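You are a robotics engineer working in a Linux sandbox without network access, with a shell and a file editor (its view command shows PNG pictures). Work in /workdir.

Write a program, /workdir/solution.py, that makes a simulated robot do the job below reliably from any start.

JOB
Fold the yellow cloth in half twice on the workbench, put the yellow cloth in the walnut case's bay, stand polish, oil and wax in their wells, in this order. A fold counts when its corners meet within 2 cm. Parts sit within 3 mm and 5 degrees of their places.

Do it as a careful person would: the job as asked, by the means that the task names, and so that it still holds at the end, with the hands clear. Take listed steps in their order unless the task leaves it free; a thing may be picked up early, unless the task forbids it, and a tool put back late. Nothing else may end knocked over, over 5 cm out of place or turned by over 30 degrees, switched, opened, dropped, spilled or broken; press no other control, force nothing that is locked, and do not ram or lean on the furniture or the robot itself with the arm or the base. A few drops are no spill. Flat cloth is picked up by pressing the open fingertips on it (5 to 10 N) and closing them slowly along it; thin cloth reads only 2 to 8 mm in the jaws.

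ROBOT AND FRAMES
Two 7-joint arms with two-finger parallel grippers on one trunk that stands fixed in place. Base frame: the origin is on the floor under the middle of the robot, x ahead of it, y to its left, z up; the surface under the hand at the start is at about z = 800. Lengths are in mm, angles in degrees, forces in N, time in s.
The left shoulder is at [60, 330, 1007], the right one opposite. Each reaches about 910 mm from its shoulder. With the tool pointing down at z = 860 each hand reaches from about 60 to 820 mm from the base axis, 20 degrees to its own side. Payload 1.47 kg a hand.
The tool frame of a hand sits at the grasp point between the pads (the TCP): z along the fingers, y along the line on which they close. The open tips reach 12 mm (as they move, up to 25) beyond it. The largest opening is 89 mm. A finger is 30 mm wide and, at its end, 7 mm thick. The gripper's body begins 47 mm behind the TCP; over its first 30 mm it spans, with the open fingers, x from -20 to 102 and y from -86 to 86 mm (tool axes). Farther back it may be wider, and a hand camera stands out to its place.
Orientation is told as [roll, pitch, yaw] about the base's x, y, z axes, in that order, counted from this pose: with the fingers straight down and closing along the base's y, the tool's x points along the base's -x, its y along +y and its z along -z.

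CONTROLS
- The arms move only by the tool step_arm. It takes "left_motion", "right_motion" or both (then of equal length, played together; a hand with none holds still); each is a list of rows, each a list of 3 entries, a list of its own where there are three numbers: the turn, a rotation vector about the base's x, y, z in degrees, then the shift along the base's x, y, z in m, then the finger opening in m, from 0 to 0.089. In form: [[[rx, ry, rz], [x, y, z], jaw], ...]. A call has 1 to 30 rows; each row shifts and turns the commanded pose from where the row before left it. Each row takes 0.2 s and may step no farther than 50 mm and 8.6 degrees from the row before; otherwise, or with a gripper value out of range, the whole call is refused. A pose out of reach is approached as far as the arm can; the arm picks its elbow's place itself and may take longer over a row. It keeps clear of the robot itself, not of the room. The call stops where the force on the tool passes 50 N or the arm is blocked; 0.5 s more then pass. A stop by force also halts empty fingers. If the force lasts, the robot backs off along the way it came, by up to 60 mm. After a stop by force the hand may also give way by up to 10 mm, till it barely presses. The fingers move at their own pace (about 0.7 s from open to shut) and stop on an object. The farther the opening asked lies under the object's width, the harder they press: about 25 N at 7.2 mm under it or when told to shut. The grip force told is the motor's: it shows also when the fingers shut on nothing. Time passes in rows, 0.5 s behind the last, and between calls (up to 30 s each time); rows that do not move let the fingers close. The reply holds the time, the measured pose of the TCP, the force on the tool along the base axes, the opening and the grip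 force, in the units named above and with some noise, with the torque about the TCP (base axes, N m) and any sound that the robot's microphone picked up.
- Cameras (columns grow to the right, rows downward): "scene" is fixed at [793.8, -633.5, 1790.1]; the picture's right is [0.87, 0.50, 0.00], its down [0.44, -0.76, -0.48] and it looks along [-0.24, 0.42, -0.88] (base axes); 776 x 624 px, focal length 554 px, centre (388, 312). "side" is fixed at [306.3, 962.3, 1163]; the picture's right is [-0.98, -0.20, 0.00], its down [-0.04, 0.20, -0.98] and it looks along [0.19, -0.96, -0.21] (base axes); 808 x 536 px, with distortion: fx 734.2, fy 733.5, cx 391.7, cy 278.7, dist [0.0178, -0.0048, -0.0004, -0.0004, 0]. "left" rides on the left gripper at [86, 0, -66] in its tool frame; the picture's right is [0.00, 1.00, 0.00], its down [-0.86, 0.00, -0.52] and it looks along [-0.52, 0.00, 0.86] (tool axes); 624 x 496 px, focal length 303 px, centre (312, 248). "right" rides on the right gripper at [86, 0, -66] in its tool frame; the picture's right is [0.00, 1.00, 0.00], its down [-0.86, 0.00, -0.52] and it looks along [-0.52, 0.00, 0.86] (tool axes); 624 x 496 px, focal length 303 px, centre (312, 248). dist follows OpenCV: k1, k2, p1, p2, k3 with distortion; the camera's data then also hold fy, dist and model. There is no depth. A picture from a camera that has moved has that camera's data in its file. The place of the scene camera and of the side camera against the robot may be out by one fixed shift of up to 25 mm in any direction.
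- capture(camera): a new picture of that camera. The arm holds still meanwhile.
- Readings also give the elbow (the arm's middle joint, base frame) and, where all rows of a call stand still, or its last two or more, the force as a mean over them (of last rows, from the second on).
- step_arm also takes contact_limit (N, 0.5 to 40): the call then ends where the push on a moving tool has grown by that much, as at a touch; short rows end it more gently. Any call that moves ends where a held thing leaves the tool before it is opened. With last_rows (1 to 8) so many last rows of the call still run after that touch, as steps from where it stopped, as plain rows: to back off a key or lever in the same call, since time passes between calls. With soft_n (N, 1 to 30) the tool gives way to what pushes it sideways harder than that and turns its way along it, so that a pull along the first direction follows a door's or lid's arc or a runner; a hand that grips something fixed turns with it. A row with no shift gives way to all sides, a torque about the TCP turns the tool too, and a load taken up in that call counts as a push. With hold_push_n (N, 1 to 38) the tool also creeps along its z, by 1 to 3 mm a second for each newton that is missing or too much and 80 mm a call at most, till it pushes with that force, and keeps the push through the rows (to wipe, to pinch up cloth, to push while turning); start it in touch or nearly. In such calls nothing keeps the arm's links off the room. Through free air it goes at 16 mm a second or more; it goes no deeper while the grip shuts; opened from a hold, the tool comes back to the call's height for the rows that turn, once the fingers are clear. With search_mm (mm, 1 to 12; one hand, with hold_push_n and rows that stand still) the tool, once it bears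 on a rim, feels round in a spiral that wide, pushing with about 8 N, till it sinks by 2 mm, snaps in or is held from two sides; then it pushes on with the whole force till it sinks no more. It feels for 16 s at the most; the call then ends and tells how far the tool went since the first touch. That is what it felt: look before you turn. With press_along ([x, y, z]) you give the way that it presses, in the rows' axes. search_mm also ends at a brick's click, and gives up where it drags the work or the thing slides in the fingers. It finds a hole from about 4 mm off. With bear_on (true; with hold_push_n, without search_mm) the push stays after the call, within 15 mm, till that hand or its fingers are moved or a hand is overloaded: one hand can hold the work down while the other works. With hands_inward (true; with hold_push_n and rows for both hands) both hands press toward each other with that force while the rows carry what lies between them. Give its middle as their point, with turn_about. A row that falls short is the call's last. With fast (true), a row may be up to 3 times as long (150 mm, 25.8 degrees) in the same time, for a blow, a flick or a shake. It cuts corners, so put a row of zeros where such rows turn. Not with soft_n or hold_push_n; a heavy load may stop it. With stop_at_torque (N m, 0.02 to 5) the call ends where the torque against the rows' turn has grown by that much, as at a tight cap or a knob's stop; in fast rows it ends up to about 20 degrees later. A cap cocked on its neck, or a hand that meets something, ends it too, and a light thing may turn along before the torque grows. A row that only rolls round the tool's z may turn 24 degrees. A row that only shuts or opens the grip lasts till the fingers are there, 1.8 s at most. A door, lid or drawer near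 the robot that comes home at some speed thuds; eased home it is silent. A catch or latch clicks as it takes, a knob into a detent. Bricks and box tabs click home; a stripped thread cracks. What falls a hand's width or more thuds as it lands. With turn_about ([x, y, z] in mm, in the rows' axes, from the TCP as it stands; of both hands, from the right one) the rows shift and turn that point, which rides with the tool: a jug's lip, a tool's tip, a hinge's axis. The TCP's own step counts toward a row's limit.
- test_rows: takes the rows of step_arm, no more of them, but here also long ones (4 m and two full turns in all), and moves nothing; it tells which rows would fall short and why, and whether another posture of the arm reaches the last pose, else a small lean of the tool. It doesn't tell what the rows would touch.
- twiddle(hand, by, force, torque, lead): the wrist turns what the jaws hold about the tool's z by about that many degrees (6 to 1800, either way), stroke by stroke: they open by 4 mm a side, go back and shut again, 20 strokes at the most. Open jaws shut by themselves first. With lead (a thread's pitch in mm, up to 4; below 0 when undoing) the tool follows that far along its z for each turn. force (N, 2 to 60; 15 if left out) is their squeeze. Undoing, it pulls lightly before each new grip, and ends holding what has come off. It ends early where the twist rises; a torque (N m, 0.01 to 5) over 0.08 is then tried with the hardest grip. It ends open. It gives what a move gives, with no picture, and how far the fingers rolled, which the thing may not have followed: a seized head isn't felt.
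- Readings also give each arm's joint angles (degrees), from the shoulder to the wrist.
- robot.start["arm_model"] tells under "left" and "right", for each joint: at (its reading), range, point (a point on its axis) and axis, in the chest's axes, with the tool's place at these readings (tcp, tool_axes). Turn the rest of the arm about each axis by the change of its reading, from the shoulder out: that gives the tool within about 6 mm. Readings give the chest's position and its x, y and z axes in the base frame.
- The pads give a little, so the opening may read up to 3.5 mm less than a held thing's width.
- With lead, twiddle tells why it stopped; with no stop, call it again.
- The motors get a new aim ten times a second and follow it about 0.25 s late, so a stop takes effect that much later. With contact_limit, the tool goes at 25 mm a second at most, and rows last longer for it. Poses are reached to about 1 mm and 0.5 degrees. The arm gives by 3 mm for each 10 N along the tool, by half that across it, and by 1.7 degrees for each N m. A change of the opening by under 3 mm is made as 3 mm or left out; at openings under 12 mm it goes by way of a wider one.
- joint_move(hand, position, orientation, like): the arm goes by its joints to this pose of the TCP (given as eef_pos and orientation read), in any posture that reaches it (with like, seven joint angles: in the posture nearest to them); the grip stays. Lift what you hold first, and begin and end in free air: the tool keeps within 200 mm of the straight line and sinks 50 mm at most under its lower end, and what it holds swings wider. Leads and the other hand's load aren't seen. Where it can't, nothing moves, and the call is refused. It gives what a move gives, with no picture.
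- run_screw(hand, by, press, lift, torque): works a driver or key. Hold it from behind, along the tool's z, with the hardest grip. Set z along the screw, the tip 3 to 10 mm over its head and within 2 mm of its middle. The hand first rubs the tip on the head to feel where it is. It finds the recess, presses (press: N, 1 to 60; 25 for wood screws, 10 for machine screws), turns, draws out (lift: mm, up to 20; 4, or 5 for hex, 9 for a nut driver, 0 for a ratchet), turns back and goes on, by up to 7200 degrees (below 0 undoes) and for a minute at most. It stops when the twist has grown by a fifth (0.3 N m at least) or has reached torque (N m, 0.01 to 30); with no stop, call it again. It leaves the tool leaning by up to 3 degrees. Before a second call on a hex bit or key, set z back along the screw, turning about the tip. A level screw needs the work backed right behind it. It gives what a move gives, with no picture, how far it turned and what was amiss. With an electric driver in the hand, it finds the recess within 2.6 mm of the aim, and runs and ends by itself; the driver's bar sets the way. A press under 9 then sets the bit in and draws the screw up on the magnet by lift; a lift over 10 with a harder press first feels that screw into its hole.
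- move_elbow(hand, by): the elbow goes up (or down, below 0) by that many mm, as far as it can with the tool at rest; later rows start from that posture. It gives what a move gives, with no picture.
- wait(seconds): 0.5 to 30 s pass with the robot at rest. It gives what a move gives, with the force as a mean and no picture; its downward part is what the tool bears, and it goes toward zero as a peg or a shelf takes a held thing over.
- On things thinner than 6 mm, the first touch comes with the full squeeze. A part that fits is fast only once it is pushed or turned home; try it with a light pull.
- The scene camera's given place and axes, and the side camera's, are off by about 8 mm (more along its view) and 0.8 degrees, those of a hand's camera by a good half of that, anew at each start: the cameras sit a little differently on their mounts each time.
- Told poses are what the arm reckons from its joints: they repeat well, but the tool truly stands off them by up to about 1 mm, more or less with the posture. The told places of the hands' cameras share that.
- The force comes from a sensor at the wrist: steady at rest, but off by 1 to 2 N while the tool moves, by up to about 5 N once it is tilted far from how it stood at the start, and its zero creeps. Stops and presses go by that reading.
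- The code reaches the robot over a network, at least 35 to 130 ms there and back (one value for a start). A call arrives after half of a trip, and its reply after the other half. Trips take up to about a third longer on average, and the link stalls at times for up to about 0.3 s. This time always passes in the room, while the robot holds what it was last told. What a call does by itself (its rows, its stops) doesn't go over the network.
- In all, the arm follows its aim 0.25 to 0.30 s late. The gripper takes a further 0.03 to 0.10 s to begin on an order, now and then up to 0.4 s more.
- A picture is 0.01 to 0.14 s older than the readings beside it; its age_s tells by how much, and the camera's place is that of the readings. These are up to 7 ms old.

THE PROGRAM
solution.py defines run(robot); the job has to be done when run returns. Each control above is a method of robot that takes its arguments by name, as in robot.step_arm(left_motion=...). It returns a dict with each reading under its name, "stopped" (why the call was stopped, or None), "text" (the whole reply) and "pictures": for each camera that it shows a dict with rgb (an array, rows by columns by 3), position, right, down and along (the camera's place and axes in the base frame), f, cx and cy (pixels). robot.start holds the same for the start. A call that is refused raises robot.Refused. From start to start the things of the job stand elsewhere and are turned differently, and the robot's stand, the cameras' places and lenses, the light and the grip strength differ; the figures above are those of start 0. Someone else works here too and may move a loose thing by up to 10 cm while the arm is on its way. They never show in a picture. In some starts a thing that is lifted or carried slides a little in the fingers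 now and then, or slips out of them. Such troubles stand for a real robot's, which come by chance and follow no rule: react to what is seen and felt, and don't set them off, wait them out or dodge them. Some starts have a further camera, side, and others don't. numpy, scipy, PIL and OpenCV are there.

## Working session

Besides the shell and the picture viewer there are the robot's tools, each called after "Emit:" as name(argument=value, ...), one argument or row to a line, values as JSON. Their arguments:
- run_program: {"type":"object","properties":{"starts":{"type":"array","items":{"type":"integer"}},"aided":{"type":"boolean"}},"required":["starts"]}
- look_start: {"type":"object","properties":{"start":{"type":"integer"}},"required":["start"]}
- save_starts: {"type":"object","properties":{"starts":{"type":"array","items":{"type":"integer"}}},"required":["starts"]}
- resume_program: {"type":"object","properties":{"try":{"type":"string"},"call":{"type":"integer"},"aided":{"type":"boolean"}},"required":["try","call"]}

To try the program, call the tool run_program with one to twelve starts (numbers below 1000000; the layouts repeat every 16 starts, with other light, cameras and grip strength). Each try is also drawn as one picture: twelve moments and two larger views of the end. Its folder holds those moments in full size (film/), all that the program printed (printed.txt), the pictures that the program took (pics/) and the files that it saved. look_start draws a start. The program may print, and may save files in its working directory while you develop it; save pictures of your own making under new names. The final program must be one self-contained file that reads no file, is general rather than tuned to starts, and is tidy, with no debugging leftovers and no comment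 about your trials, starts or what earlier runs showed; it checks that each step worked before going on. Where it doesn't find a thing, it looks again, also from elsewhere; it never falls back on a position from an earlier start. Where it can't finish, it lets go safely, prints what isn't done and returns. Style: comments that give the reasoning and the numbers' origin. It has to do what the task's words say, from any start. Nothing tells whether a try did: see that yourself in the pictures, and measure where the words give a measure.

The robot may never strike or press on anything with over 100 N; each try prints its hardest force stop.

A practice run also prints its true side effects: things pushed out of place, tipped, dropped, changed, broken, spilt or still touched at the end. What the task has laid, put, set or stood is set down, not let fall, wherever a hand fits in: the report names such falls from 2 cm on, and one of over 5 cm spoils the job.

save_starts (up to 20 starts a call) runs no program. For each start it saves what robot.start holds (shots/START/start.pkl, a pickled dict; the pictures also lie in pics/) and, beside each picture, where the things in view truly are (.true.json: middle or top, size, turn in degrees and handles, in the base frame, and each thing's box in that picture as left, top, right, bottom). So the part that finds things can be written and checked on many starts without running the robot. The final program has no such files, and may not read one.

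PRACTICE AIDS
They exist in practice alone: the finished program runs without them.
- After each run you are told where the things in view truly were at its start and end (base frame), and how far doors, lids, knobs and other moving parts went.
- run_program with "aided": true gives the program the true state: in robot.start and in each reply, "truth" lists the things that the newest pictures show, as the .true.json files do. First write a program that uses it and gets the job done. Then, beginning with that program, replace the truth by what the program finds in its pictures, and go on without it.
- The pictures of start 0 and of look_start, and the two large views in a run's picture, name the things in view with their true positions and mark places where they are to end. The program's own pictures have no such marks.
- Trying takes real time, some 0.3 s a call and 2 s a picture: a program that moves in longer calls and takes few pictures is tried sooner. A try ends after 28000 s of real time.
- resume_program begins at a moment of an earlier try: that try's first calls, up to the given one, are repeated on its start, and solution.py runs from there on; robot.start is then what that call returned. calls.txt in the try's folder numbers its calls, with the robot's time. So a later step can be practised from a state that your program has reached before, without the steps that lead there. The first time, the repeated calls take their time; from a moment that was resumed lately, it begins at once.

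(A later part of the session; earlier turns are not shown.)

```bash
cd /workdir && ls && wc -l parts/* && cat parts/f_cloth.py
```

```text
an1.py
an2.py
an3.py
e1.py
e10.py
e11.py
e12.py
e13.py
e2.py
e3.py
e4.py
e5.py
e6.py
e7.py
e8.py
e9.py
ecommon.py
geo.py
lib.py
log.txt
m1.py
mk.sh
mock.py
mont.py
old
parts
pics
runs
seq.py
shots
show.sh
solution.py
start0
t1.py
t10.py
t11.py
t12.py
t13.py
t2.py
t3.py
t4.py
t5.py
t6.py
t7.py
t8.py
t9.py
v
x1.py
x2.py
x3.py
  316 parts/a_core.py
  137 parts/c_see.py
  102 parts/d_rigid.py
   24 parts/dev.py
   19 parts/dev2.py
   82 parts/e_shop.py
  322 parts/f_cloth.py
  176 parts/g_parts.py
 1178 total


def outward_of(hand):
    return 1 if hand == "left" else -1


def span(side):
    return np.linalg.norm(side.end - side.start)


def corners_of(sides):
    """Each corner's place, and the direction in which it points."""
    return [(sides[k].start, unit(sides[k].outward + sides[k - 1].outward)) for k in range(4)]


def strain(spots):
    """By how many millimetres upright hands would have to overreach to get to these spots."""
    return sum(max(stretch(hand, at(spot, REST), DOWN) - 630, 0) for hand, spot in spots.items())


class Folder:
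    """Spreads the cloth, folds it twice and draws it into the bay."""
    HELD = 0.9          # a pleat of one layer reads 1.9 mm in the jaws, empty jaws about 0

    def __init__(self, shop):
        self.shop, self.arms = shop, shop.arms
        # The cloth is worked on left of the case, as near the robot's middle as there is room.
        self.edge = shop.case[1] + CASE[0] / 2
        self.spot = vec(shop.front + 180, max(self.edge + 235, 0))
        self.place = self.spot + vec(170, 200)
        self.held, self.missed = [], []     # where the hands last let go, and where they got no hold
        self.chance = np.random.default_rng(0)

    def outline(self, distance=480):
        """The cloth's whole outline, seen from above where it was last known to be."""
        looks, partial = [self.place] + [self.spot + vec(100, y) for y in (0, 300, -300)], None
        for _ in range(7):
            if not looks:
                break
            target = looks.pop(0)
            hand = "left" if target[1] > self.spot[1] + 120 else "right"
            view = self.shop.look(hand, at(target, BENCH), distance)
            found, whole = cloth_outline(view, target)
            if found is not None:
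                self.place = rectangle(found)[0]
                if whole or partial is not None and distance > 520:
                    shot(view, found)  #D
                    return evenly(found)
                looks.insert(0, self.place)
                partial = found
            distance = 520 if distance < 520 else 540
        raise Unfinished("the cloth was not found")

    def reach_down(self, plan):
        """Moves the hands that are named, and keeps the other one out of their way."""
        idle = {hand: [self.shop.aside(hand, self.spot[1] - 100)] for hand in HANDS if hand not in plan}
        return self.arms.travel({**plan, **idle})

    @staticmethod
    def above(hand, spot, yaw):
        """Where the TCP has to be for the fingertips to come down on a spot."""
        return spot - TIP * leaned(hand, at(spot, REST), euler(0, 0, yaw))[:2, 2]

    def pinch(self, spots, yaws, width, push=6):
        """Presses the open fingertips on the cloth and shuts them. Tells whether all hands hold it."""
        arms = self.arms
        if not self.reach_down({hand: [dict(p=at(self.above(hand, spot, yaws[hand]), 890), roll=0, pitch=0,
                                            yaw=yaws[hand], jaw=width)] for hand, spot in spots.items()}):
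            self.missed += spots.values()
            return False
        arms.move({hand: [dict(z=836, pace=28)] for hand in spots})
        arms.move({hand: [dict(rows=6)] for hand in spots}, hold_push_n=push)
        arms.move({hand: [dict(jaw=0, rows=2)] for hand in spots}, hold_push_n=push)
        arms.move({hand: [dict(z=842)] for hand in spots})
        empty = [spot for hand, spot in spots.items() if arms.width(hand) < self.HELD]
        if empty:
            self.missed += empty
            self.let_go(spots)
        return not empty

    def let_go(self, hands, jaw=36):
        self.arms.move({hand: [dict(jaw=jaw), dict(z=self.arms.aim[hand][2] + 75, pace=38)] for hand in hands})

    def swing(self, middle, z):
        """Brings both hands up to z, then side by side about `middle`. They keep their distance
        and turn with the line between them."""
        left, right = (self.arms.aim[hand] for hand in HANDS)
        start, between = (left[:2] + right[:2]) / 2, left[:2] - right[:2]
        angle, half = wrap(90 - heading(between)), np.linalg.norm(between) / 2
        legs = 1 + int(abs(angle) / 15)
        self.arms.travel({hand: [dict(z=z, pace=40)] + [
            dict(p=at(start + (middle - start) * t + outward_of(hand) * half * direction(heading(between) + angle * t), z),
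                 yaw=self.arms.aim[hand][5] + angle * t, pace=40) for t in np.arange(1, legs + 1) / legs]
            for hand in HANDS})

    def sweep(self, hands, toward, way):
        """Takes the hands through (distance along `toward`, height of the fingertips) pairs."""
        self.arms.travel({hand: [dict(rows=2)] + [dict(p=at(self.arms.aim[hand][:2] + toward * s, REST + h), pace=28)
                                                  for s, h in way] for hand in hands})
        self.held, self.missed = [self.arms.aim[hand][:2].copy() for hand in hands], []

    def lay(self, hands, toward, length, run, height=8):
        """Lays down what hangs `length` long from the fingertips while the hands go `run` along
        `toward`. The hem is drawn along as it touches, so that it trails and is not tucked under."""
        self.sweep(hands, toward, ((0.6 * (run - length) + 15, length - 20), (run - 35, height + 22), (run, height)))

    def draw_on(self, hands, length, run, height=8):
        """Lowers what hangs `length` long from the fingertips in front of the bench, and draws it
        `run` far on over the edge. The edge combs out corners that are turned under."""
        high = length - 70
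        self.sweep(hands, vec(1, 0), ((0, high), (high + GAP, max(0.2 * high + 12, height)), (run, height)))

    def smooth(self, corners):
        """Strokes shut fingertips out toward corners, given as {hand: (place, outward)}, and presses these flat."""
        arms, plan = self.arms, {}
        for hand, (place, outward) in corners.items():
            yaw = arms.yaw_for(hand, place, 0, period=1, prefer=180 + 90 * outward_of(hand))
            end = self.above(hand, place - outward * 14, yaw)
            plan[hand] = [dict(p=at(end - outward * 60, 890), roll=0, pitch=0, yaw=yaw, jaw=0),
                          dict(z=834, pace=28), dict(p=at(end, 832), pace=14)]
        self.reach_down(plan)
        arms.move({hand: [dict(rows=5)] for hand in corners}, hold_push_n=3)
        arms.move({hand: [dict(z=890, pace=35)] for hand in corners})

    def smooth_all(self, corners):
        """Smooths the corners, two at a time where the hands have room."""
        corners = sorted(corners, key=lambda corner: -corner[0][0])
        while corners:
            pair = sorted(corners[:2], key=lambda corner: -corner[0][1])
            if len(pair) == 2 and pair[0][0][1] - pair[1][0][1] > 230:
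                self.smooth(dict(zip(HANDS, pair)))
                del corners[:2]
            else:
                corner = corners.pop(0)
                self.smooth({"left" if corner[0][1] > 120 else "right": corner})

    def doubt(self, place):
        return sum(np.linalg.norm(place - spot) < 60 for spot in self.missed)

    def trailed(self, place):
        """What hung lowest is most often a corner, and lies farthest from where the hands let go."""
        return min([250] + [np.linalg.norm(place - p) for p in self.held]) / 250

    def hang(self, tip):
        """Hangs the cloth from one tip and lays it down at full length: its own corners then jut out."""
        doubt = self.doubt(tip.place)
        spot = tip.place + tip.inward * (27 + 12 * doubt)
        yaw = self.arms.yaw_for("left", spot, heading(tip.inward) + 90 + 70 * doubt, prefer=150)
        if self.pinch({"left": spot}, {"left": yaw}, 44):
            toward = direction(80)
            self.arms.travel({"left": [dict(z=1050), dict(p=at(self.spot - toward * 235, 1225), yaw=170)]})
            self.lay(["left"], toward, 370, 430)
            self.let_go(["left"])
            self.place = self.spot

    def shake_out(self, spots, outward, tail, is_hem):
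        """Lifts the cloth by two spots, beyond which `tail` mm of it lie `outward`, and lays it down."""
        arms = self.arms
        redraw(back=[12, 25], end=['iron', 'iron', 'open'])  #D
        line = 90 + wrap(heading(spots["left"] - spots["right"]) - 90)
        yaws = {hand: arms.yaw_for(hand, spots[hand], line, prefer=line + flip) for hand, flip in zip(HANDS, (180, 0))}
        log('ROUND', is_hem, tail, V['back'], V['end'], int(line))  #D
        if not self.pinch(spots, yaws, 36):
            return
        # The side that was lifted leads, so the cloth keeps its face and the tail is not turned over.
        onward = outward @ direction(line - 90) > 0
        toward, length = vec(1 if onward else -1, 0), CLOTH - tail if is_hem else 300
        back, height = V['back'], tail - 6
        start = self.shop.front + (-GAP if onward else 400)
        run = GAP + length + 50 if onward else 350
        self.swing(vec(start, self.spot[1]), REST + length + 25)
        if not is_hem:
            slack = (390 - arms.aim["left"][1] + arms.aim["right"][1]) / 2
            arms.move({hand: [dict(p=arms.aim[hand][:3] + vec(0, outward_of(hand) * slack, 0), pace=10)]
                       for hand in HANDS}, contact_limit=3)
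            arms.move({hand: [dict(p=arms.aim[hand][:3] - vec(0, outward_of(hand) * 4, 0))] for hand in HANDS})
        log('LAY', toward[0])  #D
        if onward:
            self.draw_on(HANDS, length, run, height)
        else:
            self.lay(HANDS, toward, length, run, height)
        # The tail lands on a move backward, so that it trails too. Then the fingers open while they
        # press, the reverse of a pinch, and draw the pleat and the slack flat.
        arms.move({hand: [dict(p=at(arms.aim[hand][:2] - toward * back, 833), pace=8)] for hand in HANDS})
        if V['end'] == 'iron' and is_hem:
            arms.move({hand: [dict(rows=5)] for hand in HANDS}, hold_push_n=5)
            arms.move({hand: [dict(p=arms.aim[hand][:3] + at(toward * 20, -1.5), jaw=40, rows=5),
                              dict(p=arms.aim[hand][:3] + at(toward * (back + 32), -1.5), pace=9)] for hand in HANDS}, hold_push_n=5)
            arms.move({hand: [dict(z=900, pace=38)] for hand in HANDS})
        else:
            self.let_go(HANDS)
        self.place = self.spot

    def best_tips(self, rim, found, stale):
        """The two tips most likely to be neighbouring corners of the cloth: their score, the hands'
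        spots, and which way the cloth ends. The longer nothing was gained, the more chance decides."""
        pairs = [(0.0, None, None)]
        for ends in itertools.combinations(sorted(found, key=lambda tip: -tip.place[1]), 2):
            # Deep in a square tip two corners may lie on one another; a pinch there takes the upper.
            spots = {hand: tip.place + tip.inward * (33 + 10 * self.doubt(tip.place) + stale * self.chance.uniform(0, 10))
                     for hand, tip in zip(HANDS, ends)}
            between, apart = spots["left"] - spots["right"], np.linalg.norm(ends[0].place - ends[1].place)
            # Side by side the hands need 115 mm; one behind the other, a camera points inward.
            if apart > 420 or np.linalg.norm(between) < (120 if 70 < heading(between) < 135 else 195):
                continue
            off = min(bulge(rim, *ends), bulge(rim, *ends[::-1]))
            score = (sum(tip.square + 0.5 * self.trailed(tip.place) - 0.5 * self.doubt(tip.place) for tip in ends)
                     + 0.8 * np.exp(-((apart - 280) / 35) ** 2) - min(off, 90) / 150 - strain(spots) / 60
                     + (0.2 + 0.5 * stale) * self.chance.random())
            pairs.append((score, spots, sum(spots.values()) / 2 - rim.mean(0)))
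        return max(pairs, key=lambda pair: pair[0])

    def best_hem(self, sides, tail, stale):
        """Of a nearly open cloth, the hands' spots at the side to lift it by, and that side's outward.
        A flap drops open only where it hangs lowest, so this is a whole side across from the faults."""
        options = []
        for side, across in zip(sides, sides[2:] + sides[:2]):
            along = unit(side.end - side.start)
            ends = [side.end - along * 27, side.start + along * 27]
            near = side.outward[0] < -0.7
            spots = {hand: end - side.outward * (tail + 8 * self.doubt(end))
                     for hand, end in zip(HANDS, ends[::-1] if near else ends)}
            score = (-abs(span(side) - CLOTH) / 15 - side.wobble / 8 + (sum(across.blunt) - sum(side.blunt)) / 15
                     + sum(0.7 * self.trailed(end) - self.doubt(end) for end in ends) - 0.4 * near
                     - strain(spots) / 40 + (0.2 + 0.5 * stale) * self.chance.random())
            options.append((score, spots, side.outward))
        return max(options, key=lambda option: option[0])[1:]

    def spread(self):
        """Lifts, lays and smooths the cloth until it lies flat. Gives its four sides."""
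        best, stale, smoothed = 0.0, 0, False
        for attempt in range(30):
            rim = self.outline()
            sides, share = four_sides(rim), area(rim) / CLOTH ** 2
            stale = 0 if share > best + 0.03 else min(stale + 1, 3)
            best = max(best, share)
            nearly_open = sides and share > 0.7 and min(map(span, sides)) > 190 and max(side.wobble for side in sides) < 22
            if sides: log('flat?', share, [int(span(s)) for s in sides], [int(s.wobble) for s in sides], [int(s.blunt[0]) for s in sides])  #D
            if nearly_open and share > 0.93:
                short, blunt = CLOTH - min(map(span, sides)), max(side.blunt[0] for side in sides)
                if max(short, blunt) < (6 + attempt / 2 if smoothed else 4.5):
                    return sides
                if short < 24 and blunt < 17 and not smoothed:
                    log('SMOOTHING')  #D
                    self.smooth_all(corners_of(sides))
                    smoothed = True
                    continue
            smoothed = False
            if self.arms.now['time'] > V['until']:  #D
                if share > 0.88 and nearly_open: return sides  #D
                if self.arms.now['time'] > V['until'] + 60: break  #D
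            if nearly_open:
                redraw(tail=[30, 41, 41, 55])  #D
                self.shake_out(*self.best_hem(sides, V['tail'], stale), V['tail'], True)
                continue
            found = tips(rim)
            score, spots, outward = self.best_tips(rim, found, stale)
            if score > (0.2 if self.held else 1.5):
                self.shake_out(spots, outward, 30, False)
            else:
                middle = rim.mean(0)
                self.hang(max(found, key=lambda tip: tip.square + np.linalg.norm(tip.place - middle) / 200 + self.trailed(tip.place)
                              - 0.4 * self.doubt(tip.place) + self.chance.random() / 3))
        raise Unfinished("the cloth could not be spread")

    def fold_once(self, sides):
        """Lifts the cloth by the middles of its left and right hem, so that both halves hang, and
        draws them onto the bench together."""
        spots = {}
        for hand in HANDS:
            side = max(sides, key=lambda side: outward_of(hand) * side.outward[1])
            spots[hand] = (side.start + side.end) / 2 - side.outward * 18
        line = heading(spots["left"] - spots["right"])
        log('M1')  #D
        if not self.pinch(spots, {hand: self.arms.yaw_for(hand, spots[hand], line, prefer=line + flip)
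                                  for hand, flip in zip(HANDS, (180, 0))}, 40):
            return False
        self.swing(vec(self.shop.front - GAP, max(self.edge + 130, 0)), 985)
        self.draw_on(HANDS, 130, GAP + 185)
        self.let_go(HANDS)
        self.place = np.mean(self.held, 0) - vec(60, 0)
        return True

    def fold_again(self, sides):
        """Lifts the folded cloth by the middle of its fold. With the hand leaned by 45 degrees both
        halves hang flat against each other, the four corners together at the bottom."""
        arms, fold = self.arms, max(sides, key=lambda side: side.outward[0])
        redraw(c2=[(36, 13), (44, 13), (36, 8)], lean=[38, 45, 52])  #D
        log('C2', dict(V))  #D
        spot = (fold.start + fold.end) / 2 - fold.outward * V['c2'][1]
        if not self.pinch({"right": spot}, {"right": heading(fold.outward) + 180}, V['c2'][0]):
            return False
        # It is laid down on the line of the bay's diagonal.
        goal = placed(BAY_MIDDLE + vec(58, 58), self.shop.case)
        y = goal[1] + goal[0] - self.shop.front - 190
        arms.travel({"right": [dict(p=at(spot - fold.outward * 15, 920), pace=20),
                               dict(p=at(spot - fold.outward * 70, 1045), pitch=V['lean'], pace=25),
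                               dict(p=vec(self.shop.front - GAP, y - 18, 1045), yaw=270, pace=30), dict(rows=2)]})
        self.shop.robot.capture(camera='scene')  #D
        self.draw_on(["right"], 190, GAP + 212)
        self.let_go(["right"])
        self.place = vec(self.shop.front + 125, y)
        return True

    def stow(self, sides):
        """Draws the folded cloth over the case's rim into the bay, by the corner where both folds meet."""
        arms, case = self.arms, self.shop.case
        corner, lead = max(corners_of(sides), key=lambda corner: corner[1] @ direction(-20))
        log('CARRY', corner)  #D
        spot = corner - lead * 28
        yaw = arms.yaw_for("right", spot, heading(lead), prefer=200)
        if not self.pinch({"right": spot}, {"right": yaw}, 76):
            return False
        goal = placed(BAY_MIDDLE + vec(56, 56), case)
        yaw += case[2] + 45 - heading(lead)
        along = unit(goal - spot)
        arms.travel({"right": [dict(p=at(spot + along * 15, 872), pace=15), dict(p=at(spot + along * 120, 870), yaw=yaw, pace=18),
                               dict(p=at(goal - along * 20, 870), pace=18)]})
        arms.travel({"right": [dict(p=at(goal, 862), pace=10), dict(z=CASE_FLOOR + TIP + 6, pace=10)]})
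        self.let_go(["right"], 30)
        self.place = placed(BAY_MIDDLE, case)
        return True
```

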